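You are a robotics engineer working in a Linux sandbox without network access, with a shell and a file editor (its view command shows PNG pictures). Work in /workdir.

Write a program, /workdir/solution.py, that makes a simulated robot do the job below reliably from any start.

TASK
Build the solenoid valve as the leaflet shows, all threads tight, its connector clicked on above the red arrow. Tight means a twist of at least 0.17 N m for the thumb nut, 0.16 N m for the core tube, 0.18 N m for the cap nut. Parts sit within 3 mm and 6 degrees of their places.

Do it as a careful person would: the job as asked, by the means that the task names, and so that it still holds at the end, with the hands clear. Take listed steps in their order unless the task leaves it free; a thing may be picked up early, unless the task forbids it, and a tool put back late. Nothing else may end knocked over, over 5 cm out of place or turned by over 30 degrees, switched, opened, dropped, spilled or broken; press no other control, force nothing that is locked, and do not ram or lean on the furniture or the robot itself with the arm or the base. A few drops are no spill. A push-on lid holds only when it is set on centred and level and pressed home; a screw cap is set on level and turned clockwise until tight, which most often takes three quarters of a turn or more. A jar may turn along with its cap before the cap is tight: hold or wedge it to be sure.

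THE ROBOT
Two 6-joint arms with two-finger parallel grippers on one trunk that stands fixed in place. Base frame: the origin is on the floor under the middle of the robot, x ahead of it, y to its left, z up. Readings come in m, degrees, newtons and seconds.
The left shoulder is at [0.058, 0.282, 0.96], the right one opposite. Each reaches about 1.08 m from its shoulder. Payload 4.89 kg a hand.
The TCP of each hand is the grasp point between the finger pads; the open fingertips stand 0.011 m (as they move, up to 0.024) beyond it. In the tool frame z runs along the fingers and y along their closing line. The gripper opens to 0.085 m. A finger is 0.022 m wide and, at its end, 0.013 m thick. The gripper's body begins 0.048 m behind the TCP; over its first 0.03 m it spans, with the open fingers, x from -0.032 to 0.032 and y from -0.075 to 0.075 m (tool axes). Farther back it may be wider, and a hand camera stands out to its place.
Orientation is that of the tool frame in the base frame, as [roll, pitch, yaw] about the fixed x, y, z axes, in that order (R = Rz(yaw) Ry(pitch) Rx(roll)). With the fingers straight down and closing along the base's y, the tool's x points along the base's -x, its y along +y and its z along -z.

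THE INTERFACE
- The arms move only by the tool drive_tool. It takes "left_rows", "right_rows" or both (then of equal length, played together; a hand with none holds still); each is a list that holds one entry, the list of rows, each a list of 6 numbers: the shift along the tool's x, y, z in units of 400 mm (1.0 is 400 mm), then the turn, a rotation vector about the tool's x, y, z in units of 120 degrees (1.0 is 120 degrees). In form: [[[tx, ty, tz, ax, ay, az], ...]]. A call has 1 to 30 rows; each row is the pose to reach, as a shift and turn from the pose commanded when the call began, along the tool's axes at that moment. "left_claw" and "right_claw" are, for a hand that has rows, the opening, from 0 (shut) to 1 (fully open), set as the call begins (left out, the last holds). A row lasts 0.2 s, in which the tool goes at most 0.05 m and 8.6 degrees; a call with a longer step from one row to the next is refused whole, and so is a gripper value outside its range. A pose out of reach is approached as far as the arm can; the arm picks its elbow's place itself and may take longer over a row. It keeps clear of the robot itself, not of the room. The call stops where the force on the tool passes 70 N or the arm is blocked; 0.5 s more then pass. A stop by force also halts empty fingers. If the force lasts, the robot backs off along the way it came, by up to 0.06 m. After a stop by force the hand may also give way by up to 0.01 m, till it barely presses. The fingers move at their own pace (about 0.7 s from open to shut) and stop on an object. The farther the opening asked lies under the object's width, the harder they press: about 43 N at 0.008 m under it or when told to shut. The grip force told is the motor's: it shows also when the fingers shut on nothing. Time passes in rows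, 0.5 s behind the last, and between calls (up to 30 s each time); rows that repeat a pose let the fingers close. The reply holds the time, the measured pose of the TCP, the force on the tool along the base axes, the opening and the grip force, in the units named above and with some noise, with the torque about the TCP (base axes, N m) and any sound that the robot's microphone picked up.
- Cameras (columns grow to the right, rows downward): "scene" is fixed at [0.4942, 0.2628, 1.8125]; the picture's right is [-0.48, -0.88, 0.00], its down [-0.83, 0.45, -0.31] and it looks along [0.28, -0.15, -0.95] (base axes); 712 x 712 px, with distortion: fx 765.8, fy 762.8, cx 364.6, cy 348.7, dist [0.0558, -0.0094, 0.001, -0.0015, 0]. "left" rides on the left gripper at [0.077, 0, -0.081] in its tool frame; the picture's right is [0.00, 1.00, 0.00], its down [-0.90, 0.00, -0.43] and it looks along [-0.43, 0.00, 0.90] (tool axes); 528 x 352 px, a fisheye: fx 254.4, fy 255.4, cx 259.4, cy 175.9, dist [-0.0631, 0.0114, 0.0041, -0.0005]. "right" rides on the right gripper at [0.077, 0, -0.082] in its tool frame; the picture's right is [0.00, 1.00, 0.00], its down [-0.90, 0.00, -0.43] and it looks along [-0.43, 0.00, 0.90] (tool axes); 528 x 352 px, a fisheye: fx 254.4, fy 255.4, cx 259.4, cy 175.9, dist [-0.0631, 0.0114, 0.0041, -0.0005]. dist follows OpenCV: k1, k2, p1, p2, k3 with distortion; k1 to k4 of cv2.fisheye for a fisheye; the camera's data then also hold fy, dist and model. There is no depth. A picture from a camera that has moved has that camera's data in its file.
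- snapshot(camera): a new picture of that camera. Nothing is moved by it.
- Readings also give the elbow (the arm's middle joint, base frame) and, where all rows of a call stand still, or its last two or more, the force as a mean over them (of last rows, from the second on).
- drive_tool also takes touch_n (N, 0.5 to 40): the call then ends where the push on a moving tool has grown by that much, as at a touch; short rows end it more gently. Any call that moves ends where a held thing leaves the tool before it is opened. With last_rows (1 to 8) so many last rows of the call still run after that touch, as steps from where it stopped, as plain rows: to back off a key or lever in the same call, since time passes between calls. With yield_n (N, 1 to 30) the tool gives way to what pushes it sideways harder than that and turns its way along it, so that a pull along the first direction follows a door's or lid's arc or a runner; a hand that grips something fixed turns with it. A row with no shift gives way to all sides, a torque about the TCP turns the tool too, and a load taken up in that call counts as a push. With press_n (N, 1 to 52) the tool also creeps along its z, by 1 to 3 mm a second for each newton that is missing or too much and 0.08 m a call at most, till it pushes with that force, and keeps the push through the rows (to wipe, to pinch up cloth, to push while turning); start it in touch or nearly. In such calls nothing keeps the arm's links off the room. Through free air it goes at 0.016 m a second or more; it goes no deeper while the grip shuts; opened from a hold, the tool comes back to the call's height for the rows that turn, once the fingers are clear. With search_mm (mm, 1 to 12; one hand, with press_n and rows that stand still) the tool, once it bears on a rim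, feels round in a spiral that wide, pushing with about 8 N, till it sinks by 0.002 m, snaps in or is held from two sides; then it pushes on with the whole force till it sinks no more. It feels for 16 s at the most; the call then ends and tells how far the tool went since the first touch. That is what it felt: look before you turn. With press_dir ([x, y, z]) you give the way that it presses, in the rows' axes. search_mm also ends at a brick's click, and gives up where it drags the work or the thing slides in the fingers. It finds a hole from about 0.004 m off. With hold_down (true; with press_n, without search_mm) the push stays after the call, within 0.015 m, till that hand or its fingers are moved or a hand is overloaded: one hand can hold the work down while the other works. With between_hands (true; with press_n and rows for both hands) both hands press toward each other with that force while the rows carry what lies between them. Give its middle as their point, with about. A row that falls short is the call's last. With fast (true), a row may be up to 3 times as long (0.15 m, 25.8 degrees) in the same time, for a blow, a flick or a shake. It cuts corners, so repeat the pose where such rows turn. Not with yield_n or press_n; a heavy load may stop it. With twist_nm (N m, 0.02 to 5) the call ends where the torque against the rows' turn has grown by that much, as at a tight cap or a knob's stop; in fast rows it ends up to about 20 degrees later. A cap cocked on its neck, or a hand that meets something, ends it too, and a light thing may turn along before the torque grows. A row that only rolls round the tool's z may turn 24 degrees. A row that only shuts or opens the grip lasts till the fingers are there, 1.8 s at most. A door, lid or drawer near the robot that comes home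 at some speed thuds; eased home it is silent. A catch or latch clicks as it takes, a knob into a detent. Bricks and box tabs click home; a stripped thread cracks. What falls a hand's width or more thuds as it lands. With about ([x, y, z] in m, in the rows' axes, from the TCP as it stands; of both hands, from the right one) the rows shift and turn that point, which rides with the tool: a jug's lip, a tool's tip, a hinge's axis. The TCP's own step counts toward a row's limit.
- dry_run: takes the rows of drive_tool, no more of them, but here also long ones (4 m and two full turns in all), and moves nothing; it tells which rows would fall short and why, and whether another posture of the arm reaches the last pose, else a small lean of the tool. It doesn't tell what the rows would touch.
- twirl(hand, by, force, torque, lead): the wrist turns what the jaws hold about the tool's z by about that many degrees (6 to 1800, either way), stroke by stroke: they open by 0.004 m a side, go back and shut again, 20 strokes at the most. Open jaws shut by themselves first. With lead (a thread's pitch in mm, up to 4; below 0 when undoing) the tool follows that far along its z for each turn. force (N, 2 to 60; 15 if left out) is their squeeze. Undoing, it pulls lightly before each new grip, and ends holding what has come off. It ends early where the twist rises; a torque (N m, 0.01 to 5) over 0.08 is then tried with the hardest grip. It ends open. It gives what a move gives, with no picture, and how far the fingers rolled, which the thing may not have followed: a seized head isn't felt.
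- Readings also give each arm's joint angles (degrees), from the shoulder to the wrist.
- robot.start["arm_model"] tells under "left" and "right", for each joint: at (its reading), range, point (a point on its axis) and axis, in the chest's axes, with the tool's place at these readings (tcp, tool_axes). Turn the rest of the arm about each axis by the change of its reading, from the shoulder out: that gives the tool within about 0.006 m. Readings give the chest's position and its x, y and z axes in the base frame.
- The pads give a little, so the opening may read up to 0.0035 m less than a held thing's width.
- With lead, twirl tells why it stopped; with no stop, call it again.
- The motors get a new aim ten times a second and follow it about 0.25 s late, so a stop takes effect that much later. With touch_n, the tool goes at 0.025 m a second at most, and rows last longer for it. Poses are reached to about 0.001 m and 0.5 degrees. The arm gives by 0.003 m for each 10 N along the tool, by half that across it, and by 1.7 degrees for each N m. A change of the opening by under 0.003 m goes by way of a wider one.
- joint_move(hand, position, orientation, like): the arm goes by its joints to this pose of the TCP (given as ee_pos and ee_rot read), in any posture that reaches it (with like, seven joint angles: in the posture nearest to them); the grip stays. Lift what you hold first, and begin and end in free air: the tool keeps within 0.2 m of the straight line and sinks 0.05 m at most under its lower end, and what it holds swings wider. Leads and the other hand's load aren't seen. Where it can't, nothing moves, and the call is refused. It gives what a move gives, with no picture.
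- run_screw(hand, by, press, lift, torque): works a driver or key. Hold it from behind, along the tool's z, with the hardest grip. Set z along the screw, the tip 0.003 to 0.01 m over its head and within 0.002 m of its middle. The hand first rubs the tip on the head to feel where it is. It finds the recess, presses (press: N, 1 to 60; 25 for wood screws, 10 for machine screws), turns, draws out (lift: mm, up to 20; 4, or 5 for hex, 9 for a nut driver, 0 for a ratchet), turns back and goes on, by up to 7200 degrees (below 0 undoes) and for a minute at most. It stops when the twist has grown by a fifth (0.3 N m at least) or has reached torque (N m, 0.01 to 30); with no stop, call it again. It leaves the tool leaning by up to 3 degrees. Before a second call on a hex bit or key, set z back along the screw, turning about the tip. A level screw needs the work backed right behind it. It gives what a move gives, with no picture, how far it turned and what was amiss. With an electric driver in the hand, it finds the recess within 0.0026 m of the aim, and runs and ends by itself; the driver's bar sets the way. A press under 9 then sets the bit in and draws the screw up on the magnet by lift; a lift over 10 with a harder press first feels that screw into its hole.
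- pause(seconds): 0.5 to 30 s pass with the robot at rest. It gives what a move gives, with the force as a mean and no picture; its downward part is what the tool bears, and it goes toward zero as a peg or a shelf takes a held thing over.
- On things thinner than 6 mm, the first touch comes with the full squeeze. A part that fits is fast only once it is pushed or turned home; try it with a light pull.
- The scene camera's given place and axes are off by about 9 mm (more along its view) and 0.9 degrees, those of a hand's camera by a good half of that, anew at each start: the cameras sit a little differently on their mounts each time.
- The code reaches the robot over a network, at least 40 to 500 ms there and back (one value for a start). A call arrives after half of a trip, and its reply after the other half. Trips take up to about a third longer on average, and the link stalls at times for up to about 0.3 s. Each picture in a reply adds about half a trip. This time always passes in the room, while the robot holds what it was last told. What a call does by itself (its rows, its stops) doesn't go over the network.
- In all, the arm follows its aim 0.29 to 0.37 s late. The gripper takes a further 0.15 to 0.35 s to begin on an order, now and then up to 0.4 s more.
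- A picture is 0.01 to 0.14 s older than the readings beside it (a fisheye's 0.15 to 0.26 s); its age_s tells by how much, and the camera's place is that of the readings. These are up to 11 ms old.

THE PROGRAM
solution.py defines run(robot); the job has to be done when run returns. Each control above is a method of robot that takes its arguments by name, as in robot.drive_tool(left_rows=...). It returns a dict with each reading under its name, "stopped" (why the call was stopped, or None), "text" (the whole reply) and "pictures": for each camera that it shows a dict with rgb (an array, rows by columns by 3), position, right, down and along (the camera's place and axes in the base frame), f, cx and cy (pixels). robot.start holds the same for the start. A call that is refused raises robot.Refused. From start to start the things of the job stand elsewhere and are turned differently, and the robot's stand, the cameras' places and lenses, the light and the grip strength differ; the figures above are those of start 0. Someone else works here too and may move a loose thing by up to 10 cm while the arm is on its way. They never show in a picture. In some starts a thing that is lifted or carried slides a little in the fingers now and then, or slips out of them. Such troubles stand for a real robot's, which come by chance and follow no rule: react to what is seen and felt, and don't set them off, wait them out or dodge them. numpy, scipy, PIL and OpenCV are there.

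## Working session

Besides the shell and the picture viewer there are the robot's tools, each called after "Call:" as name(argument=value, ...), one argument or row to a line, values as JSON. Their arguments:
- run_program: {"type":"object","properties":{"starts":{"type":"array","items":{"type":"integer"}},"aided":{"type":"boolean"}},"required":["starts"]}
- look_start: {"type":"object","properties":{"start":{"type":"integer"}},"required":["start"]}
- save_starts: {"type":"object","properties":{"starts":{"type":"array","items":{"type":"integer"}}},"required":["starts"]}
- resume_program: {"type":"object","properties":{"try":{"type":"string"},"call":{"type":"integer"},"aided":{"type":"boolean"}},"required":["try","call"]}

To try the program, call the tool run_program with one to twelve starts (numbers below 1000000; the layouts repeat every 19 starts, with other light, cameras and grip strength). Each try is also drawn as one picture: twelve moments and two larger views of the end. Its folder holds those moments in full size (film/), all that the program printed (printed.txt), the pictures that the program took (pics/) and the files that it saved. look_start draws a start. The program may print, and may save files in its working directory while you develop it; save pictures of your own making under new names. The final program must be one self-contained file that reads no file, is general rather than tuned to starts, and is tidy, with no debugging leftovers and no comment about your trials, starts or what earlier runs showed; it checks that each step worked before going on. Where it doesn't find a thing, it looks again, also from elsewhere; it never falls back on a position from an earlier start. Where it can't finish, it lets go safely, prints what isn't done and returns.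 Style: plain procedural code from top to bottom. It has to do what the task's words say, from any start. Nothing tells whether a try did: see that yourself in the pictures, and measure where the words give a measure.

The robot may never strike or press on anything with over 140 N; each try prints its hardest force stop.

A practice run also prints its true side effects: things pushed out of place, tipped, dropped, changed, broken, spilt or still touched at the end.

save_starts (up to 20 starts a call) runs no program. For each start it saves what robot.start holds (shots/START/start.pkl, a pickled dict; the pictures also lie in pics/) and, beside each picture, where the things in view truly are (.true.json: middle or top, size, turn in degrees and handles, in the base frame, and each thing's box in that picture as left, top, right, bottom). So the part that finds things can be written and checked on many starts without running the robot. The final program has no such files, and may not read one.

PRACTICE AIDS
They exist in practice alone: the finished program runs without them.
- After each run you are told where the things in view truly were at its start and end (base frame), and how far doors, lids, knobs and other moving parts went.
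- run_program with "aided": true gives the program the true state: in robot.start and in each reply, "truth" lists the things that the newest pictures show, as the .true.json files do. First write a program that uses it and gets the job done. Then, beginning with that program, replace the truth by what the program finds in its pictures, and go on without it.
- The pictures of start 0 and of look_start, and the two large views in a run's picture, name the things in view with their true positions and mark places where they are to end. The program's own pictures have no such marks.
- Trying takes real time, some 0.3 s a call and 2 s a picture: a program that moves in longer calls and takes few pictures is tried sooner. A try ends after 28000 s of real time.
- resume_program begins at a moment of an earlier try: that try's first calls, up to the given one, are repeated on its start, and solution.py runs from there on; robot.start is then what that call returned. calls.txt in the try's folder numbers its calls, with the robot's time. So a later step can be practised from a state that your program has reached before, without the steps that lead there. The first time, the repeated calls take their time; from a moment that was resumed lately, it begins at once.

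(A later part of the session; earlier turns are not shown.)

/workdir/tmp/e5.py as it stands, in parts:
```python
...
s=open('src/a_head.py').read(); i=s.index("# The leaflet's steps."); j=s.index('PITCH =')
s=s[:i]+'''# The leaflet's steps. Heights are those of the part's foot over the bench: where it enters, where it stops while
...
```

View /workdir/tmp/v128.png

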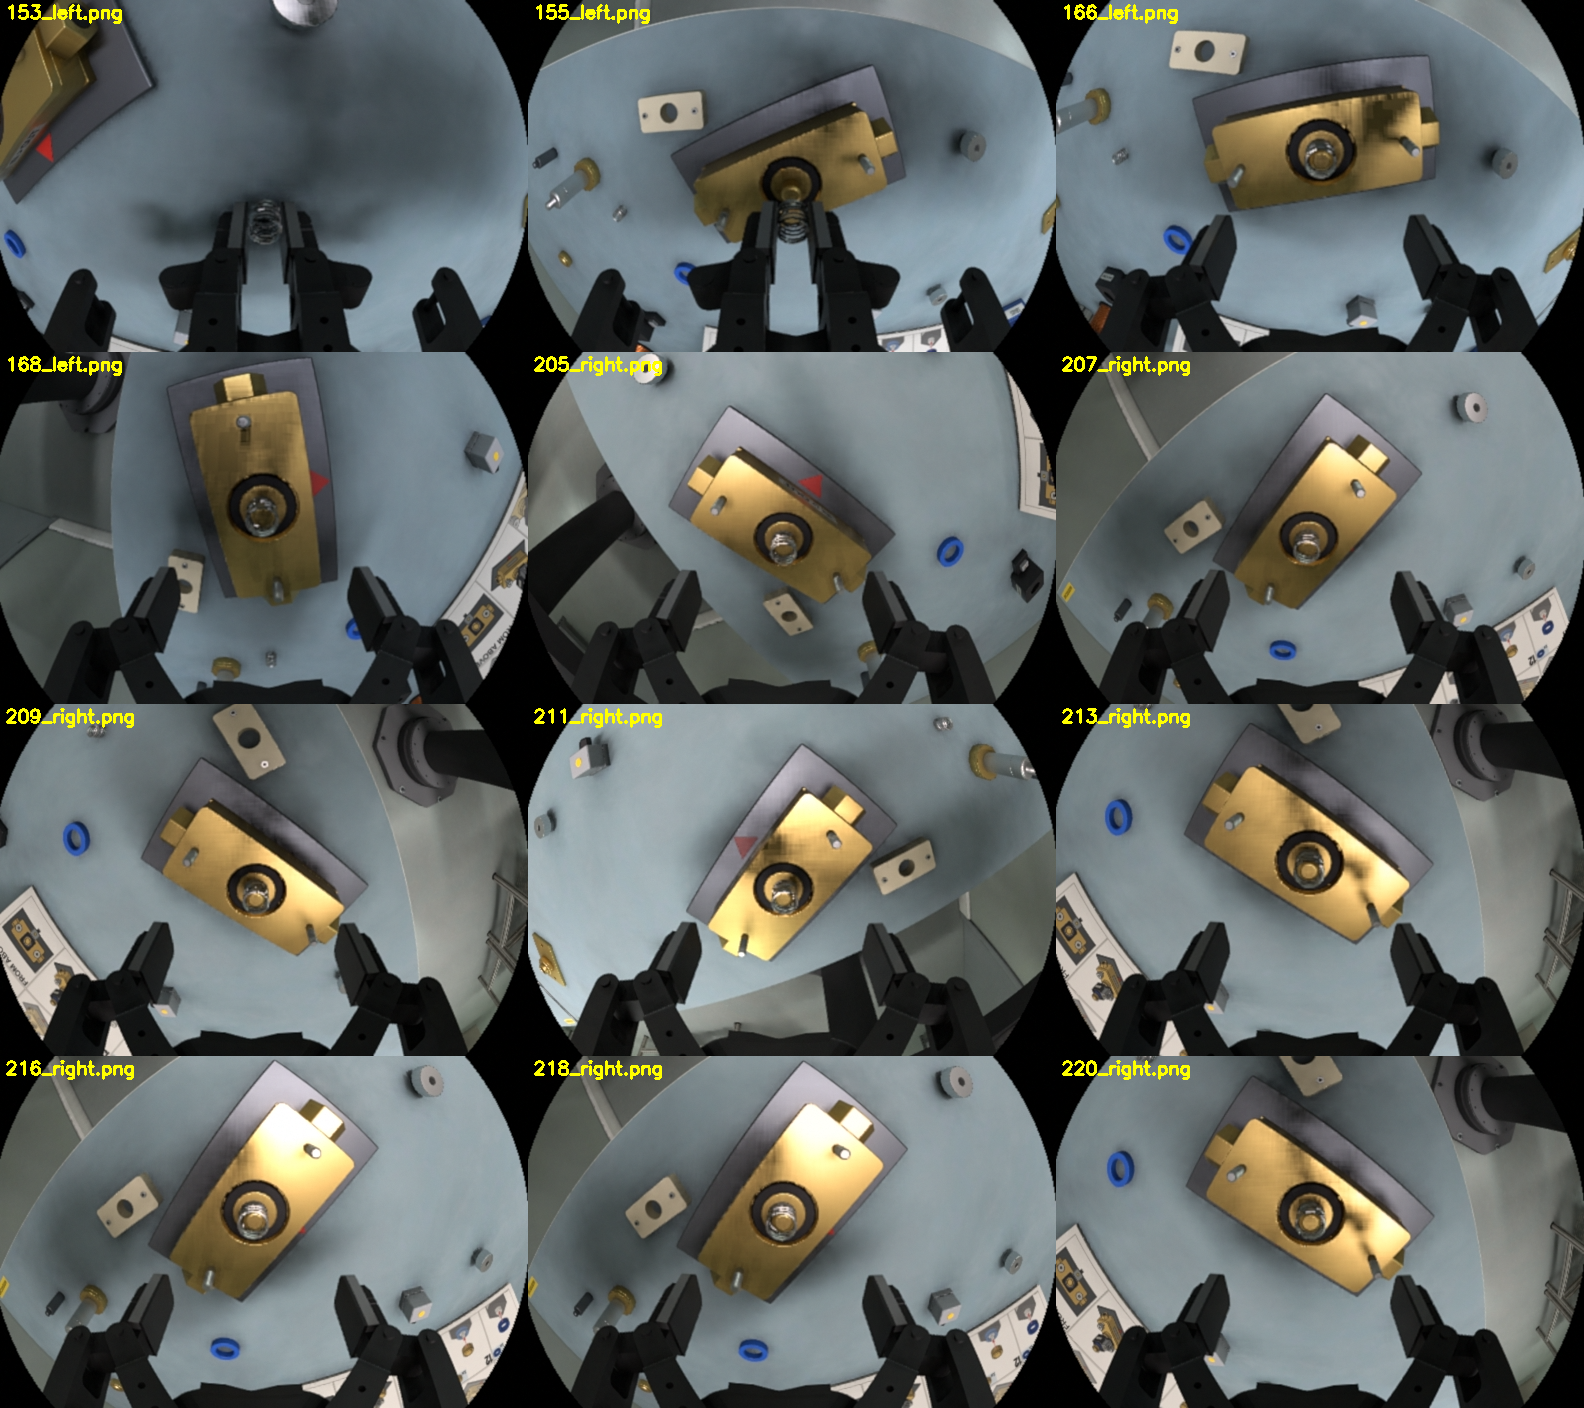

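```bash
cd /workdir && cat src/e_hold.py
```

```text
# ---------------------------------------------------------------- taking and setting down

def grip_prism(part):
    return SHAPES[part.name][GRIPS[part.name][0] if tilt_of(part.pose) < 15 else 0]


def grip_axis(part):
    """Which of its axes, x or y, the fingers close along on a square part."""
    axis = int(part.name in ('valve body', 'bonnet'))
    return axis if abs(part.pose[2, axis]) < 0.2 else 1 - axis


def grip_width(part):
    return 2 * grip_prism(part)[2 + grip_axis(part)]


def grip_yaws(part):
    """The tool's yaws at which the fingers close squarely on a part."""
    axis = part.pose[:3, 2]
    if not is_round(grip_prism(part)):
        across = part.pose[:3, grip_axis(part)]
    elif abs(axis[2]) < 0.97:
        across = np.cross(axis, (0, 0, 1))
    else:
        return np.arange(-220, 221, 10)
    return math.degrees(math.atan2(across[1], across[0])) + np.arange(-450, 451, 180) if abs(across[2]) < 0.2 else []


def grip_at(part, yaw, lean, turn=0):
    """The best stance of this yaw and lean to hold a part, and how good a hold it is. With turn, the part is to be
    set down with the tool leaning so much more: fingertips that then stand out below it make it fall that far."""
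    prism, tip = grip_prism(part), tip_reach(grip_width(part))
    axes = tool_at((0, 0, 0, yaw, lean))[:3, :3]
    corners = np.array([(-11, 0, tip), (11, 0, tip)]) @ axes.T
    points = apply(part.pose, cloud(SHAPES[part.name], 3))
    lowest = points[:, 2].min() + (GRIPS[part.name][1] if tilt_of(part.pose) < 15 else 1.8)
    line = apply(part.pose, np.outer(np.arange(prism[5], prism[6], 0.5), (0, 0, 1)))
    places = np.r_[line.mean(0)[:2], lowest - corners[:, 2].min()] + np.outer(np.arange(-50, 51), heading(yaw))

    def on_pads(points, edge):
        local = (points - places[:, None]) @ axes
        return (abs(local[..., 0]) < 11 + edge) & (local[..., 2] < tip + edge) & (local[..., 2] > tip - 37), local
    touching, local = on_pads(line, -0.5)
    worth = np.minimum(touching.sum(1) / 2, 9) - 0.2 * abs((local[..., 0] * touching).sum(1) / (touching.sum(1) + 1e-6))
    worth -= 0.3 * np.maximum(abs(np.arange(-50, 51) + tip * math.sin(math.radians(lean))) - 12, 0)
    wider = abs((points - line[0]) @ axes[:, 1]) > grip_width(part) / 2 + 1.2
    worth[on_pads(points[wider], 0)[0].any(1)] = -99
    if turn:
        up = axes @ tool_at((0, 0, 0, yaw, lean + turn))[2, :3]
        worth -= 0.7 * np.maximum((points @ up).min() + 1.8 - ((places[:, None] + corners) @ up).min(1), 0)
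    return np.r_[places[worth.argmax()], yaw, lean], worth.max()


def has_left(view, thing):
    """Whether a view shows bare mat where a thing near it should be."""
    mask = silhouette(view, shape_of(thing), thing.pose) > view.fingers
    return in_sight(view, middle_of(thing))[1] and mask.sum() > 200 and view.mat[mask].mean() > 0.8 and \
        support([view], shape_of(thing), thing.pose) < 0.1


def examine(hand, part, stance):
    """Looks closely at a part, at last from over a stance, to make sure of what it is and to learn just how it lies.
    After a mishap it may have fallen over, and so is seen from all round."""
    place, wary = np.r_[middle_of(part)[:2], S.level[hand]], S.sweeps > 1 or tilt_of(part.pose) > 15
    over = stance + (0, 0, max(prism[6] for prism in SHAPES[part.name]) / 2 + 12, 0, 0)
    above = over + np.r_[77 * heading(stance[3]), 0, 0]
    if stance[4] or room(hand, above + (0, 0, 40, 0, 0), 85, terrain()) < 8:
        above = over + np.r_[-45 * heading(bearing(hand, stance)), 0, 0] + (0, 0, 20, 0, 0)
    views = views_round(hand, place) if wary else [view_from(hand, above)]
    wide = min(85, part.width + PLAY + 25)
    travel(hand, over, wide if room(hand, over, wide, terrain([part])) else part.width + PLAY)
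    views.append(look(hand))
    others = [thing for thing in S.things if thing is not part]
    for thing in others if not S.troubles else ():
        if any(has_left(view, thing) for view in views):
            raise Trouble(f'the {thing.name} is not where it was')
    set_aside(views, others)
    pose = identify(views, part.name, place, 12, wary)
    if pose is None or has_left(views[-1], new_thing(part.name, pose)):
        raise Trouble(f'the {part.name} is not where it seemed to be')
    part.pose = pose
    note('found', part.name, part.pose[:3, 3], round(yaw_of(part.pose), 1), round(tilt_of(part.pose)))


def take(hand, part, stance):
    """Goes down round a part and grips it."""
    width = part.width
    travel(hand, stance + (0, 0, 6, 0, 0), width + PLAY)
    centre(hand, np.zeros(3), stance, 1.0)
    for _ in range(2):
        shift(hand, (0, 0, stance[2] - tool(hand)[2, 3]), 5, touch_n=5)
        if tool(hand)[2, 3] < stance[2] + 1.5:
            break
    if tool(hand)[2, 3] > stance[2] + 2.5:
        raise Trouble(f'the fingers met something at the {part.name}')
    set_fingers(hand, width - 9)
    part.in_tool, part.width = inv(tool(hand)) @ part.pose, gap(hand)
    part.in_tool[1, 3] = (inv(tool_at(stance)) @ part.pose)[1, 3]
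    note('held', part.name, part.in_tool[:3, 3], gap(hand), S.last[hand + '_finger_force'])
    if not -3.5 < gap(hand) - width < 2.5:
        set_fingers(hand, width + PLAY)
        raise Trouble(f'the {part.name} is not gripped as meant')
    S.held[hand] = part


def let_go(hand):
    """Takes the weight off the fingers and opens them."""
    part, S.held[hand] = S.held[hand], None
    if force(hand)[2] > 3:
        shift(hand, (0, 0, 0.3 * force(hand)[2]))
    part.pose = tool(hand) @ part.in_tool
    set_fingers(hand, part.width + 9)


def free_spots(part, builders):
    """Places with room for a part, the handiest first: near to it, and in good reach of an arm that can build it."""
    free = cv2.distanceTransform(np.uint8(heights([part]) == 0), cv2.DIST_L2, 5)[::10, ::10] * CELL
    spots = GROUND[::10, ::10] + (0, 0, S.table)
    long, wide = (max(prism[side] for prism in SHAPES[part.name]) for side in (2, 3))
    good = (free > wide + 22) & (spots[..., 0] > 650) & (abs(spots[..., 1]) < 450)
    good[good] = [any(reaches(hand, np.r_[spot + (0, 0, 90), 0, 0], 35) for hand in builders)
                  for spot in spots[good]]
    cost = norm(spots - middle_of(part)) - 6 * np.minimum(free, long + 55) + 3 * np.maximum(720 - spots[..., 0], 0)
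    return spots[good][cost[good].argsort()]


def set_down_stances(hand, part, yaw_now, lean, spots, maps):
    """Stances of this lean that bring a held part down on one of the spots, the handiest first."""
    for least in (12, 4):
        for spot in spots[:150:3]:
            for yaw in yaw_now + np.array([0, 30, -30, 60, -60, 90, -90, 130, -130, 180, -180]):
                axes = tool_at((0, 0, 0, yaw, lean))
                points = apply(axes @ part.in_tool, cloud(SHAPES[part.name], 3))
                tips = apply(axes, np.array([(x, 0, tip_reach(part.width)) for x in (-11, 11)]))
                sink = min(points[:, 2].min(), tips[:, 2].min() - 1.5)
                stance = np.r_[spot - np.r_[points.mean(0)[:2], sink], yaw, lean]
                if reaches(hand, stance + (0, 0, 20, 0, 0), 3) and \
                        room(hand, stance, part.width + 9, maps, part) >= least:
                    yield stance


def landing(name, pose):
    """The pose in which a part comes to rest when it is let go just over the bench."""
    points = cloud(SHAPES[name], 3)
    if tilt_of(pose) < 50:
        level = frame(turn=(0, 0, yaw_of(pose)))
        pose = frame(apply(pose, points).mean(0) - apply(level, points).mean(0)) @ level
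    return frame((0, 0, S.table - apply(pose, points)[:, 2].min())) @ pose


def set_down(hand, stance):
    """Carries the held part to a stance and lets it go there, once the bench bears it."""
    part = S.held[hand]
    travel(hand, stance + (0, 0, 10, 0, 0))
    shift(hand, (0, 0, stance[2] - 1 - tool(hand)[2, 3]), 2, touch_n=4)
    check_grip(hand)
    note('set down', part.name, tool(hand)[2, 3] - stance[2])
    let_go(hand)
    part.pose = landing(part.name, part.pose)


def proper_grips(part):
    """Grips to set a part down elsewhere, and more upright if it can be: worth, stance, width and change of lean."""
    tilt, points = tilt_of(part.pose), cloud(SHAPES[part.name], 3)
    tipping = math.degrees(math.atan2(points[points[:, 2] < 1, 0].max(), points[:, 2].mean()))
    goals = [] if tilt < 15 else [(0, 0), (tipping / 3, 2), (tipping * 0.6, 4)] + \
        [(tilt_of(rest), 12) for rest in rest_poses(part.name) if 15 < tilt_of(rest) < tilt - 25]
    for yaw in grip_yaws(part)[::1 if tilt < 175 else 2]:
        ahead = math.degrees(math.atan2(part.pose[:3, 2] @ heading(yaw), part.pose[2, 2]))
        for turn, cost in [(0, 25)] + [(sign * (abs(ahead) - goal), cost) for goal, cost in goals
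                                       for sign in ((1, -1) if tilt > 175 else (np.sign(ahead),))]:
            for lean in range(-66, 40, 6) if turn else (0, -15, -25, -35, -43, -50, -57, 15, 28):
                if -67 < lean + turn < 40:
                    stance, worth = grip_at(part, yaw, lean, turn)
                    if worth > 1.5:
                        yield worth - cost, stance, grip_width(part), turn


def makeshift_grips(part):
    """The like for a part that is hemmed in: along either of its level axes, off its middle, or higher up."""
    points, yaws = apply(part.pose, cloud(SHAPES[part.name], 1.5)), np.array(grip_yaws(part))
    for yaw, lean, high, aside in product(np.r_[yaws, yaws + 90] if len(yaws) < 9 else yaws[::3], (0, 28, -25),
                                          (1.8, 5, 9, 13, 17.5, 22), (0, 4, -4, 8, -8)):
        axes = tool_at((0, 0, 0, yaw, lean))[:3, :3]
        tips = np.r_[points.mean(0)[:2], points[:, 2].min() + high + 11 * abs(axes[2, 0])] + aside * heading(yaw)
        local = (points - tips) @ axes
        near, firm = (local[(abs(local[:, 0]) < 11 + edge) & (local[:, 2] < edge)] for edge in (1.5, -3))
        width = np.ptp(firm[:, 1]) if len(firm) else 85
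        if width < 85 - PLAY and width > np.ptp(near[:, 1]) - 0.5 and local[:, 2].min() > -60:
            a, b = (firm[abs(firm[:, 1] - end) < 0.5].mean(0) for end in (firm[:, 1].min(), firm[:, 1].max()))
            if norm((a - b)[::2]) < 0.3 * width:
                stance = np.r_[tips + axes @ (0, firm[:, 1].min() + width / 2, -tip_reach(width)), yaw, lean]
                yield min(-(a + b)[2], 12) / 2 - abs(aside) / 3, stance, width, 0


def restagings(part, grips, builders, maps):
    """Hands, grips and stances to set down at, that leave a part in a builder's reach; the best first."""
    spots, offers = free_spots(part, builders), []
    for (worth, stance, width, turn), hand in product(grips, HANDS):
        space = reaches(hand, stance + (0, 0, 30, 0, 0)) and room(hand, stance, width + PLAY, maps)
        if space:
            ease = 4 * reaches(hand, stance, 12) - abs(stance[4]) / 15 - abs(stance[3] - stance_of(hand)[3]) / 150
            offers.append((worth + 3 * math.log(space) + ease, hand, stance, width, turn))
    offers.sort(key=lambda offer: -offer[0])
    for _, hand, stance, width, turn in offers[:12] + [offer for offer in offers[12:] if not offer[4]][:4]:
        part.in_tool, part.width = inv(tool_at(stance)) @ part.pose, width
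        for goal in islice(set_down_stances(hand, part, stance[3], stance[4] + turn, spots, maps), 0, 60, 4):
            yield hand, stance, goal
```

```bash
cd /workdir && cat src/d_survey.py
```

```text
# ---------------------------------------------------------------- finding the things

SURE = 0.35     # a likeness that leaves no doubt


def new_thing(name, pose, extra=(), sure=True):
    return SimpleNamespace(name=name, pose=pose, extra=extra, sure=sure)


def shape_of(thing):
    """A thing's shape; the valve's grows with what is built on it."""
    return SHAPES[thing.name] + thing.extra


def middle_of(thing):
    return apply(thing.pose, cloud(SHAPES[thing.name], 3)).mean(0)


def is_round(prism):
    return prism[2] == prism[4]


@lru_cache(None)
def rest_poses(name):
    """The ways in which a part can lie on the bench, upright first."""
    points, poses = cloud(SHAPES[name], 1.0), [np.eye(4)]
    for spin in (0,) if is_round(SHAPES[name][0]) else (0, 90, 180, 270):
        profile = apply(frame(turn=(0, 0, spin)), points)[:, ::2]
        hull = cv2.convexHull(np.float32(profile))[:, 0]
        for a, b in zip(hull, np.roll(hull, -1, 0)):
            tilt = math.degrees(math.atan2(*(b - a)[::-1]))
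            stable = norm(b - a) > 7.5 and 0.05 < (profile.mean(0) - a) @ (b - a) / norm(b - a) ** 2 < 0.95
            if stable and (20 < tilt < 175 or abs(tilt) > 175 and spin == 0 and name not in EITHER_WAY_UP):
                turned = frame(turn=(0, tilt, 0)) @ frame(turn=(0, 0, spin))
                lying = apply(turned, points)
                poses.append(frame(-np.r_[lying.mean(0)[:2], lying[:, 2].min()]) @ turned)
    return poses


def set_aside(views, things):
    """Splits into patches what the views show besides the mat, the fingers and these things."""
    for view in views:
        known = sum((silhouette(view, shape_of(thing), thing.pose) for thing in things), np.zeros_like(view.mat))
        view.known = (grown(known, 3) > 0) | (view.fingers > 0)
        view.patches = cv2.connectedComponents(np.uint8(~view.known & (view.mat == 0)))[1]


def ground_cover(views, things):
    """For each cell of the bench: whether it is seen past these things, and whether it is seen to be bare."""
    set_aside(views, things)
    bare, seen, ground = 0, 0, np.float32(GROUND + (0, 0, S.table + 3))
    for view in views:
        uv, sighted = map(np.concatenate, zip(*(in_sight(view, strip) for strip in np.array_split(ground, 20))))
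        ray = camera(view)[:3, 3] - ground
        weight = sighted * (ray[..., 2] / norm(ray)) ** 3 * (sample(np.uint8(view.known), uv, cv2.INTER_NEAREST) == 0)
        bare, seen = bare + weight * sample(view.mat, uv, cv2.INTER_NEAREST), seen + weight
    return seen > 0.06, (seen > 0.06) & (bare > 0.25 * seen)


def lumps(seen, bare):
    """The middles and radii of the covered patches of the bench, leaving out its edges and the like."""
    covered = np.uint8(seen & ~bare & (abs(GROUND[..., 0] - 850) < 290) & (GROUND[..., 1] > S.wall + 72) & (GROUND[..., 1] < 600))
    lines = sum(cv2.morphologyEx(covered, cv2.MORPH_OPEN, np.ones(size)) for size in ((1, 141), (141, 1)))
    depth = cv2.distanceTransform(np.uint8(covered > lines), cv2.DIST_L2, 5) * CELL
    peaks, found = (depth == grown(depth, 4)) & (depth > 4.9), []
    for radius, place in sorted(zip(depth[peaks], GROUND[peaks].tolist()), reverse=True):
        if all(apart(place, other) > 1.3 * wide + 4 for other, wide in found):
            found.append((place, radius))
    return [(np.array(place) + (0, 0, S.table), radius) for place, radius in found]


def nearest(views, place, count):
    """The views that show a place best."""
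    corners = place + np.array([(12, 0, 0), (-12, 0, 0), (0, 12, 0), (0, -12, 0), (0, 0, 25)])
    clear = [view for view in views if in_sight(view, corners)[1].all()]
    far = [norm(camera(view)[:3, 3] - place) for view in clear]
    return [clear[i] for i in np.argsort(far)[:count] if far[i] < min(far) + 170]


def colour_of(view, mask):
    """How much redder, bluer and brighter than the mat round it a part of a picture is."""
    x, y, width, height = cv2.boundingRect(mask)
    crop = np.s_[max(y - 20, 0):y + height + 20, max(x - 20, 0):x + width + 20]
    core, mat, rgb = cv2.erode(mask[crop], np.ones((3, 3))) > 0, view.mat[crop] > 0, view.rgb[crop]
    if not (core.any() and mat.any()):
        return np.zeros(3)
    red, green, blue = np.log((rgb[core].mean(0) + 12) / (np.median(rgb[mat], 0) + 12))
    return np.array([red - green, blue - green, green])


def colour_fit(name, colour):
    odd = (colour - COLOURS[name]) / (np.array((0.08, 0.08, 0.35)) + 0.3 * np.abs(COLOURS[name]))
    return math.exp(-0.25 * odd @ odd)


def could_be(views, place, names):
    """Those parts that the patch at a place may be, going by its size and colour where it shows smallest."""
    found = []
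    for view in views:
        uv, sighted = in_sight(view, place + (0, 0, 4))
        column, row = np.int32(uv + 0.5)
        if sighted and view.patches[row, column]:
            mask = np.uint8(view.patches == view.patches[row, column])
            found.append((math.sqrt(mask.sum()) * norm(camera(view)[:3, 3] - place) / view.focal[0], colour_of(view, mask)))
    size, colour = min(found, key=lambda f: f[0], default=(0, np.zeros(3)))
    spans = {name: np.sort(np.ptp(cloud(SHAPES[name], 3), axis=0)) for name in names}
    return [name for name, span in spans.items() if colour_fit(name, colour) > 0.25 and
            0.55 * math.sqrt(span[0] * span[1]) < size < 1.5 * math.sqrt(span[1] * span[2]) + 12]


def has_bright_rim(views, pose):
    """Tells the strainer from the large spring, which stands as wide and as high."""
    ring, gleam = np.array([heading(angle) for angle in range(0, 360, 15)]), []
    for view in views:
        rim, hole = (sample(view.rgb, in_sight(view, apply(pose, radius * ring + (0, 0, 16.6)))[0][None])[0].mean(1) + 12
                     for radius in (7.8, 2.5))
        gleam.append(np.percentile(rim, 30) / hole.mean())
    return np.mean(gleam) > 1.45


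def looks_fit(views, name, shape, pose):
    """How well the colour within a posed part's outline suits that part, from 0 to 1."""
    colour = np.mean([colour_of(view, np.uint8(silhouette(view, shape, pose) > view.known)) for view in views], 0)
    twin = name in ('strainer', 'large spring') and tilt_of(pose) < 5 and has_bright_rim(views, pose) != (name == 'strainer')
    return colour_fit(name, colour) / (1 + twin)


def likeness(views, name, shape, pose):
    """How well a posed part explains far views: by its edges, by filling its patch of the picture, and by colour."""
    fills, showing = [], []
    for view in views:
        mask = np.uint8(silhouette(view, shape, pose) > view.known)
        labels = view.patches[mask > 0]
        if labels.any():
            left, top, width, height = cv2.boundingRect(mask)
            crop = np.s_[max(top - 20, 0):top + height + 20, max(left - 20, 0):left + width + 20]
            beyond = np.isin(view.patches[crop], labels[labels > 0]) > grown(mask[crop], 3)
            fills.append((labels > 0).sum() / (len(labels) + beyond.sum()))
            showing.append(view)
    if not fills:
        return 0.0
    fill = np.mean(sorted(fills)[len(fills) // 3:]) * len(fills) / len(views)
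    return support(views, shape, pose) * fill * looks_fit(showing, name, shape, pose)


def turns(shape, pose):
    """Whether it shows when a shape in this pose is turned on the bench."""
    return not is_round(shape[0]) or 5 < tilt_of(pose) < 175


def placings(views, shape, place, rest, reach):
    """The rough poses near a place in which a shape that rests this way fits the views' edges best."""
    yaws = range(0, 360, 6 if shape[0][2] > 50 else 15) if turns(shape, rest) else (0,)
    poses, scores = zip(*(slide(views[:2 if any(yaws) else None], shape, frame(place, (0, 0, yaw)) @ rest, reach,
                                max(1.5, reach / 12)) for yaw in yaws))
    return [poses[i] for i in np.argsort(scores)[::-1] if scores[i] >= max(scores[i - 1], scores[(i + 1) % len(yaws)])][:3]


def refined(views, shape, pose):
    return fit(views, shape, slide(views, shape, pose, 4)[0], (3, 3, 0, 0, 0, 8 * turns(shape, pose)), (3, 2, 1.5, 1))


def weigh(views, name, place, rests, reach):
    """A part's best pose near a place in close views, and the weight of all the edges that speak for it."""
    shape = SHAPES[name]
    poses = [refined(views, shape, pose) for rest in rests for pose in placings(views, shape, place, rest, reach)]
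    weights = [(edge_scores(views, shape, pose) - 0.2).sum() * (1 if tilt_of(pose) < 5 else 0.8) for pose in poses]
    pose = poses[np.argmax(weights)]
    return pose, max(weights) * looks_fit(views, name, shape, pose)


def identify(views, name, place, reach, may_lie):
    """The pose in which close views show a part near a place; None if they show nothing there, or another thing."""
    shape = SHAPES[name]
    pose, weight = weigh(views, name, place, rest_poses(name)[:None if may_lie else 1], reach)
    rivals = [weigh(views, other, place, [np.eye(4)], reach)[1]
              for other in could_be(views, place, {'block', *(step.name for step in STEPS[S.done:])} - {name})]
    note('examined', name, weight, support(views, shape, pose), looks_fit(views, name, shape, pose), np.array(rivals))
    if support(views, shape, pose) < (0.15 if 'spring' in name else 0.27) or looks_fit(views, name, shape, pose) < 0.25 or \
            max(rivals, default=0) > 1.25 * weight + 15:
        return None
    return fit(views, shape, pose, (2, 2, 0, 0, 0, 3 * turns(shape, pose)), (1, 0.7, 0.7))


def doubts(name, place):
    """One, and one more for each time that a hand has gone for this part at this place in vain."""
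    return 1 + sum(name == other and apart(place, there) < 20 for other, there in S.tried)


def recognise(views, things, wanted, least):
    """Adds to the things those wanted parts that seem to stand on the bench, the likeliest first.
    A fainter likeness will do for a part that shows where the last sweep had it."""
    offers = []
    for place, radius in lumps(*ground_cover(views, things)) if wanted else ():
        chosen = nearest(views, place, 4)
        for name in could_be(chosen, place, set(wanted)):
            shape = SHAPES[name] + (S.valve.extra if name == 'valve body' else ())
            wide, long = (max(pick(prism[2:4]) for prism in SHAPES[name]) for pick in (min, max))
            for pose in placings(chosen, shape, place, np.eye(4), long - wide + 14) if wide / 2 < radius < wide + 16 else ():
                if likeness(chosen, name, shape, pose) > 0.02:
                    pose = refined(chosen, shape, pose)
                    offers.append((likeness(chosen, name, shape, pose) / doubts(name, place), pose, name))
    for score, pose, name in sorted(offers, key=lambda offer: -offer[0]):
        thing = new_thing(name, pose, S.valve.extra if name == 'valve body' else (), score > SURE)
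        again = least < SURE and any(name == old.name and apart(middle_of(thing), middle_of(old)) < 6 for old in S.things)
        if score > least / (1 + again) and name in wanted and all(apart(middle_of(thing), middle_of(other)) > 18 for other in things):
            wanted.remove(name)
            things.append(thing)
            note('seen', name, round(score, 2), pose[:3, 3], round(yaw_of(pose)), round(tilt_of(pose)))


def clutter_of(seen, bare, things):
    """How high to take all else on the bench to be: like the leaflet, it rises behind its front edge.
    A patch that only hugs a known thing is that thing's shadow."""
    beside = np.zeros_like(bare)
    for thing in things:
        points = apply(thing.pose, cloud(shape_of(thing), 2))
        covered = np.zeros(bare.shape, np.uint8)
        covered[cells(points)] = 1
        beside |= cv2.distanceTransform(1 - covered, cv2.DIST_L2, 5) * CELL < 16 + 0.3 * np.ptp(points[:, 2])
    unknown = np.uint8(~bare & (seen | (grown(np.uint8(beside), 8) == 0)) & np.maximum.accumulate(bare, 0))
    patches = cv2.connectedComponents(cv2.morphologyEx(unknown, cv2.MORPH_OPEN, np.ones((4, 4))))[1]
    unknown = np.isin(patches, patches[(patches > 0) & ~beside])
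    rows = np.arange(len(GROUND))[:, None]
    depth = (rows - np.maximum.accumulate(np.where(unknown, 0, rows), 0)) * CELL
    unseen = {step.name for step in STEPS[S.done:]} - {thing.name for thing in things}
    tallest = max([45] + [prism[6] for name in unseen for prism in SHAPES[name]])
    return np.float32(unknown * np.minimum(15 + 1.9 * depth, np.where(GROUND[..., 0] > 850, 280, tallest)))


def sweep(hand, number):
    """Pictures of a hand's half of the bench; each sweep looks from other places."""
    side, aside, height = SIDE[hand], (0, 70, -50)[number % 3], S.table + (160, 140, 180)[number % 3]
    end = 520 if hand == 'left' else -S.wall - 200
    plan = [(660, y, 90) for y in np.linspace(end, 30, 4)] + [(850, y, -90) for y in np.linspace(100, end - 40, 3)]
    return [view_from(hand, (x, side * (y + aside), height, side * (yaw - aside / 2), 0)) for x, y, yaw in plan]


def view_from(hand, stance):
    """A picture from a stance, or from as near to it as the arm gets freely."""
    stance, maps = np.array(stance, float), terrain()
    for _ in range(60):
        raised = stance + (0, 0, 40, 0, 0)
        if reaches(hand, raised, 4) and room(hand, raised, 85, maps) >= 12:
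            break
        way, facing = (480, 270 * SIDE[hand]) - stance[:2], bearing(hand, stance) + 11 * SIDE[hand]
        stance[:3] += (*12 * way / norm(way), 6 * (stance[2] < S.table + 260))
        stance[3] = np.clip(stance[3], facing - 150, facing + 150)
    travel(hand, stance)
    return look(hand)


def find_wall():
    """A wall stands just beyond the bench's right end, which shows as a long straight edge."""
    ys, borne, count = np.arange(-850, -450, 1.5), 0, 8
    lines = np.stack(np.meshgrid(np.arange(630, 1000, 5.0), ys, [S.table]), -1)[:, :, 0]
    for x, height in ((740, 230), (780, 150), (680, 190)):
        view = view_from('right', (x, -320, S.table + height, 0, 0))
        uv, sighted = in_sight(view, lines)
        along = np.gradient(uv, axis=1)
        double = 2 * np.arctan2(along[..., 0], -along[..., 1])
        borne += ((sample(view.field, uv) * np.dstack([np.cos(double), np.sin(double)])).sum(2) * sighted).sum(1)
        count += sighted.sum(1)
        score = borne / count
        end = ys[score.argmax()]
        note('wall', end, score.max(), score[abs(ys - end) > 12].max())
        if score.max() > 0.1 + 1.3 * score[abs(ys - end) > 12].max():
            S.wall = end - 55
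            return
    raise Trouble('the end of the bench is not to be seen')


def find_valve(views):
    """Looks for the valve in the views, and tells whether it is there. Its arrow is taken to face as before."""
    found = []
    recognise(views, found, ['valve body'], 0.28)
    if found:
        turned = S.valve.pose is not None and abs(wrap(yaw_of(found[0].pose) - yaw_of(S.valve.pose))) > 90
        S.valve.pose, S.sighted = found[0].pose @ frame(turn=(0, 0, 180 * turned)), {}
    return bool(found)


def leads(name):
    """The patches of the last sweep that no sure thing explains, the likeliest to be this part first."""
    offers, places, reach = [], [], 8 + np.ptp(cloud(SHAPES[name], 3), axis=0).max() / 3.5
    for place, radius in lumps(*ground_cover(S.swept, [thing for thing in S.as_swept if thing.sure])):
        views = nearest(S.swept, place, 3)
        if radius < 35 and views:
            pose, weight = weigh(views, name, place, rest_poses(name), reach)
            weight *= (1 + len(could_be(views, place, [name]))) / math.sqrt(len(views)) / doubts(name, place)
            offers.append((weight, middle_of(new_thing(name, pose))))
    for _, place in sorted(offers, key=lambda offer: -offer[0]):
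        if place[0] > 610 and all(apart(place, other) > 20 for other in places):
            places.append(np.r_[place[:2], S.table])
    return places


def search(name):
    """Looks closely at the likeliest places for a part, till one clearly shows it or all have been seen."""
    found = []
    for place in leads(name)[:5]:
        close = views_round(HANDS[int(place[1] < 0)], place)
        set_aside(close, [thing for thing in S.things if thing.sure])
        part = new_thing(name, identify(close, name, place, 20, True))
        note('searched', name, place, part.pose is not None)
        if part.pose is not None and could_be(close, np.r_[middle_of(part)[:2], S.table], [name]):
            score = support(close, SHAPES[name], part.pose) * looks_fit(close, name, SHAPES[name], part.pose)
            note('scored', score, doubts(name, place))
            if score > 0.2:
                found.append((score / doubts(name, place) ** 0.3, part, close))
                if found[-1][0] > 0.33:
                    break
                continue
        S.tried.append((name, place))
    if found:
        _, part, close = max(found, key=lambda f: f[0])
        S.things, S.as_swept = ([part] + [thing for thing in things if thing.sure or thing.name != name and
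                                          apart(middle_of(thing), middle_of(part)) > 14] for things in (S.things, S.as_swept))
        S.clutter = clutter_of(*ground_cover(S.swept + close, S.as_swept), S.as_swept)


def survey():
    """Finds the valve and all parts that are still to be built, and maps what else stands on the bench."""
    if S.wall == GROUND[0, 0, 1]:
        find_wall()
    views = [view for hand in HANDS for view in sweep(hand, S.sweeps)]
    S.sweeps += 1
    half = len(views) // 2
    if not (find_valve(views) if S.calibrated else find_valve(views[:half]) or find_valve(views[half:])):
        raise Trouble('the valve body is not to be seen')
    things, wanted = [S.valve], ['block'] + [step.name for step in STEPS[S.done:]]
    if not S.calibrated:
        S.things, S.clutter = things, np.maximum(clutter_of(*ground_cover(views, things), things), 80)
        calibrate()
    for least in (SURE, SURE, 0.16):
        recognise(views, things, wanted, least)
    S.things, S.clutter = things, clutter_of(*ground_cover(views, things), things)
    S.swept, S.as_swept = views, [copy(thing) for thing in things]


def arrow_side(views, pose):
    """1 if the red arrow shows on the -y side of this pose of the valve, -1 if on the other, 0 if on neither."""
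    patch, counts = np.array([(x, y, 7.5) for x in range(-12, 13) for y in range(-47, -29)]), [0, 0]
    for view in views:
        for side in (0, 1):
            uv, sighted = in_sight(view, apply(pose @ frame(turn=(0, 0, 180 * side)), patch))
            tints = tint(sample(view.rgb, uv[None])[0])
            counts[side] += (sighted & (tints[:, 0] > 0.55) & (tints[:, 0] + tints[:, 1] > 0.35)).sum()
    note('arrow', *counts)
    return int(counts[0] > 3 * counts[1] + 30) - int(counts[1] > 3 * counts[0] + 30)


def views_of(hand, place, plan):
    """Pictures from stances given as distance ahead and aside, height, yaw and lean, as the arm faces a place."""
    facing = bearing(hand, place) + 9 * SIDE[hand]
    return [view_from(hand, (*(place + ahead * heading(facing) + aside * heading(facing + 90) + (0, 0, height)),
                             facing + yaw, lean)) for ahead, aside, height, yaw, lean in plan]


def views_round(hand, place):
    """Close pictures of a place on the bench, from above and from either side."""
    return views_of(hand, place, ((77, 0, 80, 0, 0), (0, 20, 75, -90, 0), (0, -20, 75, 90, 0)))


def seat_camera(views, pose):
    """Fits a hand camera's seat and the valve body's pose to views of the body; gives that pose."""
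    shape, hand, mount_give, tries = SHAPES['valve body'], views[0].hand, (4, 4, 4, 0.5, 0.5, 0.5), []
    for seat in [(x, y, 0) for x in (-7, 0, 7) for y in (-7, 0, 7)]:
        S.mount[hand] = frame(seat)
        tried = slide(views[1::2], shape, pose, 20, 2)[0]
        tried = fit(views[1::2], shape, tried, (9, 9, 0, 0, 0, 3), (6, 4, 3, 2), mount_give=mount_give)
        tries.append((support(views[1::2], shape, tried), S.mount[hand], tried))
    _, S.mount[hand], pose = max(tries, key=lambda t: t[0])
    pose = fit(views, shape, pose, (9, 9, 0, 0, 0, 3), (4, 3, 2, 1.5), mount_give=mount_give)
    return fit(views, shape, pose, (3, 3, 1, 0, 0, 1), (2, 1.5, 1, 1, 0.7, 0.7, 0.7), mount_give=mount_give)


def calibrate():
    """Finds from pictures of the valve body how each camera really sits on its hand, and where the arrow is."""
    for hand in HANDS:
        views = views_of(hand, S.valve.pose[:3, 3],
                         ((-30, 0, 110, 0, 35), (0, -60, 110, -20, 0), (0, 0, 100, -45, 0), (0, 0, 100, -135, 0),
                          (-60, 0, 150, -155, 0), (0, 60, 110, 20, 0), (0, 0, 100, 45, 0), (0, 0, 100, 135, 0)))
        pose = seat_camera(views, frame((0, 0, S.table - S.valve.pose[2, 3])) @ S.valve.pose)
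        scores = [support([view], SHAPES['valve body'], pose) for view in views]
        note('calibrated', hand, pose[:3, 3], yaw_of(pose), S.mount[hand][:3, 3], np.array(scores), Rotation.from_matrix(S.mount[hand][:3, :3]).as_rotvec(degrees=True))
        if min(scores) < max(0.35, 0.7 * np.median(scores)):
            S.mount[hand] = np.eye(4)
            raise Trouble('the pictures of the valve body disagree')
        side = arrow_side(views, pose)
        if not side:
            raise Trouble('the red arrow is not to be seen')
        S.valve.pose = S.sighted[hand] = pose @ frame(turn=(0, 0, 90 - 90 * side))
        S.level[hand] = pose[2, 3]
    S.calibrated = True


def sight_valve(hand):
    """The valve's pose as this arm's own readings have it."""
    if hand not in S.sighted:
        shape, pose = shape_of(S.valve), S.valve.pose.copy()
        pose[2, 3] = S.level[hand]
        views = views_of(hand, pose[:3, 3], [(0, 0, 100, yaw, 0) for yaw in (-135, -45, 45, 135)])
        pose = fit(views, shape, slide(views, shape, pose, 12, 1.5)[0], (3, 3, 0, 0, 0, 4), (4, 3, 2, 1.5, 1, 0.7, 0.7))
        note('sighted', hand, pose[:3, 3], yaw_of(pose), support(views, shape, pose))
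        if support(views, shape, pose) < 0.4:
            raise Trouble('the valve is not where it was')
        if arrow_side(views, pose) < 0:
            S.valve.pose = pose @ frame(turn=(0, 0, 180))
            raise Trouble('the valve has been turned round')
        S.valve.pose = S.sighted[hand] = pose
    return S.sighted[hand]
```

```bash
cd /workdir && cat src/c_motion.py
```

```text
# ---------------------------------------------------------------- moving a hand

class Trouble(Exception):
    """A step did not go as meant."""


def tool(hand):
    pose = frame(np.array(S.last[hand + '_ee_pos']) * 1000)
    pose[:3, :3] = Rotation.from_euler('xyz', S.last[hand + '_ee_rot'], degrees=True).as_matrix()
    return pose


def gap(hand):
    return S.last[hand + '_finger_gap'] * 1000


def force(hand):
    return np.array(S.last.get(hand + '_mean force') or S.last[hand + '_contact_force'])


def tool_at(stance):
    """A stance is x, y, z, yaw and lean. With yaw 0 the camera is on the robot's side and lean tips the fingers ahead."""
    return frame(stance[:3], (0, 0, stance[3])) @ frame(turn=(0, 180 - stance[4], 0))


def stance_of(hand):
    pose, joints = tool(hand), S.last[hand + '_joint angles']
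    wound = (joints[6] - joints[0]) * (1 if hand == 'left' else -1)
    yaw = wound + wrap(math.degrees(math.atan2(-pose[0, 1], pose[1, 1])) - wound)
    return np.r_[pose[:3, 3], yaw, math.degrees(math.atan2(-pose[2, 0], -pose[2, 2]))]


def drive(hand, steps, opening=None, **stops):
    """Plays poses given relative to the tool; tells why the call stopped early, if it did."""
    rows = [[*(T[:3, 3] / 400), *(Rotation.from_matrix(T[:3, :3]).as_rotvec(degrees=True) / 120)] for T in steps]
    order = {hand + '_rows': [np.round(rows, 7).tolist()]}
    if opening is not None:
        order[hand + '_claw'] = float(np.clip(opening / 85, 0, 1))
    S.last = S.robot.drive_tool(**order, **stops)
    S.snapped |= any(line.startswith('heard') and ('snap' in line or 'click' in line) for line in S.last['text'].split('\n'))
    return S.last['stopped']


def follow(hand, stances):
    """Plays stances, one a row."""
    for first in range(0, len(stances), 28):
        back = inv(tool(hand))
        stopped = drive(hand, [back @ tool_at(stance) for stance in stances[first:first + 28]])
        if stopped:
            raise Trouble(f'the {hand} hand was stopped: {stopped}')
    if 5 < norm(tool(hand)[:3, 3] - stances[-1][:3]) < 20:
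        shift(hand, stances[-1][:3] - tool(hand)[:3, 3], 4, touch_n=8)
    if norm(tool(hand)[:3, 3] - stances[-1][:3]) > 8:
        raise Trouble(f'the {hand} hand fell short of its aim')


def shift(hand, way, pace=40, **stops):
    """Shifts the tool along the base axes without turning it."""
    way = tool(hand)[:3, :3].T @ way
    count = int(np.clip(math.ceil(norm(way) / pace), 1, 29))
    return drive(hand, [frame(way * min(k + 1, count) / count) for k in range(count + 1)], **stops)


def set_fingers(hand, opening):
    drive(hand, [np.eye(4)] * 3, opening)


def centre(hand, point, goal, within):
    """Nudges the tool till a point of it stands over the goal. Single moves scatter, so the readings decide."""
    for attempt in range(10):
        pose = tool(hand)
        miss = np.r_[goal[:2] - apply(pose, point)[:2], 0]
        if norm(miss) < within * (1 + attempt / 10):
            return
        way, hop = pose[:3, :3].T @ miss * (1 if norm(miss) > 1.2 else 0.6), pose[2, :3] * 2.5
        drive(hand, [frame(way + hop), frame(way), frame(way)])


def look(hand):
    picture = S.robot.snapshot(camera=hand)['pictures'][hand]
    return make_view(hand, picture, tool(hand), gap(hand))


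# ---------------------------------------------------------------- reach and room

CELL = 2
GROUND = np.stack(np.meshgrid(np.arange(300, 1400, CELL), np.arange(-900, 900, CELL), [0], indexing='ij'), -1)[:, :, 0]
MARGINS = (2, 4, 8, 12, 20)
SIDE = {'left': 1, 'right': -1}
HUB = np.array([200, 0])    # toward here a hand gains reach and gets clear of the wall


def cells(points):
    index = np.rint((points[..., :2] - GROUND[0, 0, :2]) / CELL).astype(int)
    return index[..., 0].clip(0, GROUND.shape[0] - 1), index[..., 1].clip(0, GROUND.shape[1] - 1)


def heights(without=()):
    """A map of how high things stand on the bench. The clutter's outline is drawn wide; S.trim takes some of that off."""
    tops = -grown(-S.clutter, S.trim // CELL)
    for thing in S.things:
        if not any(thing is other for other in without):
            points = apply(thing.pose, cloud(shape_of(thing), 1.5))
            np.maximum.at(tops, cells(points), points[:, 2] - S.table)
    return tops


def terrain(without=()):
    """That map, widened by each of the margins."""
    tops = heights(without)
    return {margin: grown(tops, margin // CELL) for margin in MARGINS}


def bearing(hand, place):
    return math.degrees(math.atan2(*(place[:2] - S.shoulder[hand][:2])[::-1]))


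def arm_at(hand, stance):
    """Places along the forearm and wrist at a stance, and how far the arm then stays within its limits."""
    axis = tool_at(stance)[:3, 2]
    wrist = stance[:3] - 242 * axis
    ray = wrist - S.shoulder[hand]
    pan = bearing(hand, wrist) + SIDE[hand] * math.degrees(math.asin(min(1, 133 / norm(ray[:2]))))
    across = heading(pan + 90)
    out = np.cross(axis, across)
    knuckle = wrist - 100 * out / norm(out)
    arm = knuckle + SIDE[hand] * 133 * across - S.shoulder[hand]
    forearm = S.shoulder[hand] + np.outer((1, 0.87, 0.74), arm)
    spare = min(814 - norm(arm), norm(arm) - 260, 164 - abs(stance[3] - pan), forearm[0, 1] - 78 - S.wall,
                wrist[1] - 102 - S.wall, stance[1] - 107 - S.wall)
    return np.vstack([forearm, wrist, knuckle, knuckle - 25 * out, (knuckle + forearm[0]) / 2]), spare


def reaches(hand, stance, spare=0):
    return arm_at(hand, stance)[1] >= spare


def bulk(hand, stance, opening, load=None):
    """Points on the arm, the hand and what it holds, with their heights over the bench."""
    pose, joints = tool_at(stance), arm_at(hand, stance)[0]
    points = [apply(pose, cloud(hand_shape(opening), 7)), *(joints[:, None] + cloud((rod(42, -46, 0),), 14))]
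    if load:
        points.append(apply(pose @ load.in_tool, cloud(shape_of(load), 5)))
    return np.vstack(points) - (0, 0, S.table)


def room(hand, stance, opening, maps, load=None):
    """The widest margin that the hand keeps from all things at a stance; 0 if it doesn't fit or reach."""
    if not reaches(hand, stance):
        return 0
    points = bulk(hand, stance, opening, load)
    at = cells(points)
    return max([margin for margin in MARGINS if (maps[margin][at] - points[:, 2]).max() < 0.5 or
                not maps[margin][at].any()], default=0)


def slack(name):
    """How high a held part is kept over all things, for it may slide down in the fingers."""
    return 6 + min(20, max(prism[6] for prism in SHAPES[name]) - GRIPS[name][1])


def floors(hand, way, opening, maps, load):
    """How low the tool may pass at each stance of a way, with a wide, a middling and a narrow margin round things."""
    found = []
    for stance in way:
        height = min(stance[2], S.table + 130)
        points = bulk(hand, np.r_[stance[:2], height, stance[3:]], opening, load)
        at = cells(points)
        found.append([height + (maps[margin][at] - points[:, 2]).max() for margin in (12, 8, 4)])
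    return np.transpose(found)


def route(hand, goal, opening, maps, load=None):
    """Stances that lead over all things to just above the goal, no higher than needed. None if there is no way.
    A load is carried round things where that keeps it lower. Where need be, the hand draws back to turn."""
    start, best = stance_of(hand), (np.inf, None)
    lift, run, spare = slack(load.name) if load else 18, goal - start, min(0, arm_at(hand, start)[1] - 4)
    across = np.r_[-run[1], run[0], 0, 0, 0] / 100
    for pull in (0, 130, 260):
        for bend in (0, 12, -12, 24, -24, 40, -40) if load and not pull and apart(start, goal) > 80 else (0,):
            corners = np.array([start, start + run / 4 + bend * across, goal - run / 4 + bend * across, goal])
            if pull:
                corners[1:3] = [np.r_[s[:2] + pull * (HUB - s[:2]) / apart(HUB, s), s[2:]] for s in (start, goal)]
            way = resampled(corners * (1, 1, 0, 1, 1), 12, 6)
            way[:, 2] = np.linspace(start[2], goal[2], len(way))
            for tightness, floor in enumerate(floors(hand, way, opening, maps, load) + lift):
                floor = np.maximum(floor, np.r_[start[2], np.zeros(len(way) - 2), goal[2]] if load else way[:, 2])
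                floor = np.minimum(np.maximum.accumulate(floor), np.maximum.accumulate(floor[::-1])[::-1])
                floor = (floor - 14 * abs(np.arange(len(way)) - np.arange(len(way))[:, None])).max(1)
                path = np.c_[way[:, :2], floor, way[:, 3:]]
                cost = floor.max() + floor[-1] + floor.mean() + 90 * tightness + pull + abs(bend) / 4
                if cost < best[0] and all(reaches(hand, stance, spare) for stance in path):
                    best = cost, path
        if best[0] < 3 * max(start[2], goal[2]) + 340:
            break
    return best[1]


def resampled(corners, pace, turn):
    run = np.diff(corners, axis=0)
    rows = np.r_[0, np.cumsum(np.maximum(norm(run[:, :3]) / pace, norm(run[:, 3:]) / turn) + 1e-9)]
    at = np.linspace(0, rows[-1], math.ceil(rows[-1]) + 1)
    return np.array([np.interp(at, rows, column) for column in corners.T]).T


def travel(hand, goal, opening=85):
    """Takes a hand over all things to a stance, or to as little above it as is clear of them.
    The fingers move only while the hand stands. From a dead end it first goes back the way it came."""
    other = HANDS[hand == 'left']
    if apart(tool(other)[:3, 3], parking(other)) > 30 and apart(goal, parking(hand)) > 30:
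        travel(other, parking(other))
    load = S.held[hand]
    opening = gap(hand) if load else opening
    maps = terrain([load])
    path = route(hand, goal, max(opening, gap(hand)), maps, load)
    if path is None and not load and hand in S.trail:
        follow(hand, resampled(np.vstack([stance_of(hand), S.trail.pop(hand)[::-1]]), 25, 7))
        path = route(hand, goal, max(opening, gap(hand)), maps)
    if path is None:
        raise Trouble(f'no free way for the {hand} hand')
    S.trail[hand] = path
    if opening > gap(hand) + 3:
        rise = max(path[0, 2], floors(hand, path[:1], (opening + gap(hand)) / 2, maps, None)[2, 0] + 5) - tool(hand)[2, 3]
        if rise > 3:
            shift(hand, (0, 0, rise))
        set_fingers(hand, opening)
    pace = 16 if load else 36
    follow(hand, np.vstack([resampled(np.array([stance_of(hand), path[0]]), pace, 7)[1:], resampled(path, pace, 7.6),
                            path[-1], path[-1]]))
    if load:
        check_grip(hand)
    elif opening < gap(hand) - 3:
        set_fingers(hand, opening)


def parking(hand):
    return np.array([430, 380 * SIDE[hand], S.table + 240, 0, 0])


def check_grip(hand):
    if gap(hand) < S.held[hand].width - 3:
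        name, S.held[hand] = S.held[hand].name, None
        raise Trouble(f'the {name} is not in the fingers')
```

```bash
cd /workdir && cat > tmp/timeline.py <<'E'
import sys,glob
run=sys.argv[1]
calls=[l.split() for l in open(run+'/calls.txt')]
snaps=[c for c in calls if c[3]=='snapshot']
pics=sorted((f.split('/')[-1] for f in glob.glob(run+'/pics/*.png') if not f.split('/')[-1].startswith('000')), key=lambda s:int(s.split('_')[0]))
print(len(snaps),len(pics))
lo,hi=float(sys.argv[2]),float(sys.argv[3])
out=[]
prev=0
for c,p in zip(snaps,pics):
    if lo<=float(c[1])<=hi: out.append(f"{p[:-4].replace('_left','L').replace('_right','R')}@{float(c[1]):.0f}(+{int(c[0])-prev})")
    prev=int(c[0])
print(' '.join(out))
E
python3 tmp/timeline.py runs/026_start129 700 2100
```

```text
326 326
307L@729(+11) 309L@734(+2) 311L@739(+2) 313L@744(+2) 315L@751(+2) 318L@756(+3) 332R@792(+13) 335R@797(+3) 341R@808(+5) 347L@826(+6) 349L@830(+2) 351L@833(+2) 353L@837(+2) 355L@844(+2) 358L@848(+2) 360L@852(+2) 363R@862(+3) 365R@865(+2) 367R@868(+2) 369R@872(+2) 371R@880(+2) 373R@883(+2) 375R@887(+2) 379R@927(+3) 381R@932(+2) 383R@937(+2) 385R@942(+2) 396R@972(+11) 399R@977(+2) 401R@982(+2) 403R@988(+2) 406L@1002(+3) 408L@1007(+2) 410L@1012(+2) 412L@1017(+2) 414L@1024(+2) 417L@1029(+2) 419L@1037(+2) 422L@1044(+3) 431L@1068(+9) 433L@1072(+2) 435L@1076(+2) 438L@1079(+2) 440L@1087(+2) 442L@1091(+2) 444L@1095(+2) 447R@1105(+3) 449R@1108(+2) 451R@1112(+2) 453R@1115(+2) 455R@1123(+2) 457R@1126(+2) 459R@1130(+2) 463L@1170(+3) 465L@1175(+2) 467L@1183(+2) 470L@1201(+3) 472L@1206(+2) 474L@1212(+2) 476L@1216(+2) 478L@1223(+2) 481L@1228(+2) 483L@1236(+2) 486L@1241(+3) 492L@1256(+6) 497L@1272(+5) 499L@1276(+2) 501L@1279(+2) 503L@1283(+2) 505L@1291(+2) 508L@1294(+2) 510L@1298(+2) 514R@1310(+4) 516R@1313(+2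) 518R@1317(+2) 520R@1320(+2) 522R@1328(+2) 524R@1331(+2) 526R@1335(+2) 530R@1374(+3) 532R@1379(+2) 534R@1384(+2) 536R@1389(+2) 538R@1395(+2) 540R@1400(+2) 542R@1423(+2) 544R@1428(+2) 546R@1436(+2) 550L@1455(+3) 552L@1460(+2) 554L@1465(+2) 556L@1470(+2) 558L@1478(+2) 560L@1482(+2) 562L@1490(+2) 565L@1497(+3) 573L@1520(+8) 575L@1524(+2) 578L@1528(+2) 580L@1532(+2) 582L@1539(+2) 584L@1543(+2) 586L@1547(+2) 589R@1556(+3) 591R@1560(+2) 593R@1563(+2) 595R@1567(+2) 597R@1574(+2) 599R@1578(+2) 601R@1581(+2) 605R@1621(+3) 607R@1626(+2) 609R@1631(+2) 611R@1636(+2) 613R@1642(+2) 615R@1647(+2) 618L@1688(+3) 620L@1693(+2) 622L@1700(+2) 625L@1715(+2) 627L@1720(+2) 629L@1728(+2) 632L@1735(+3) 645L@1778(+13) 647L@1783(+2) 649L@1788(+2) 651L@1793(+2) 653L@1800(+2) 655L@1805(+2) 658L@1812(+2) 661L@1818(+3) 667L@1832(+6) 669L@1838(+2)
```

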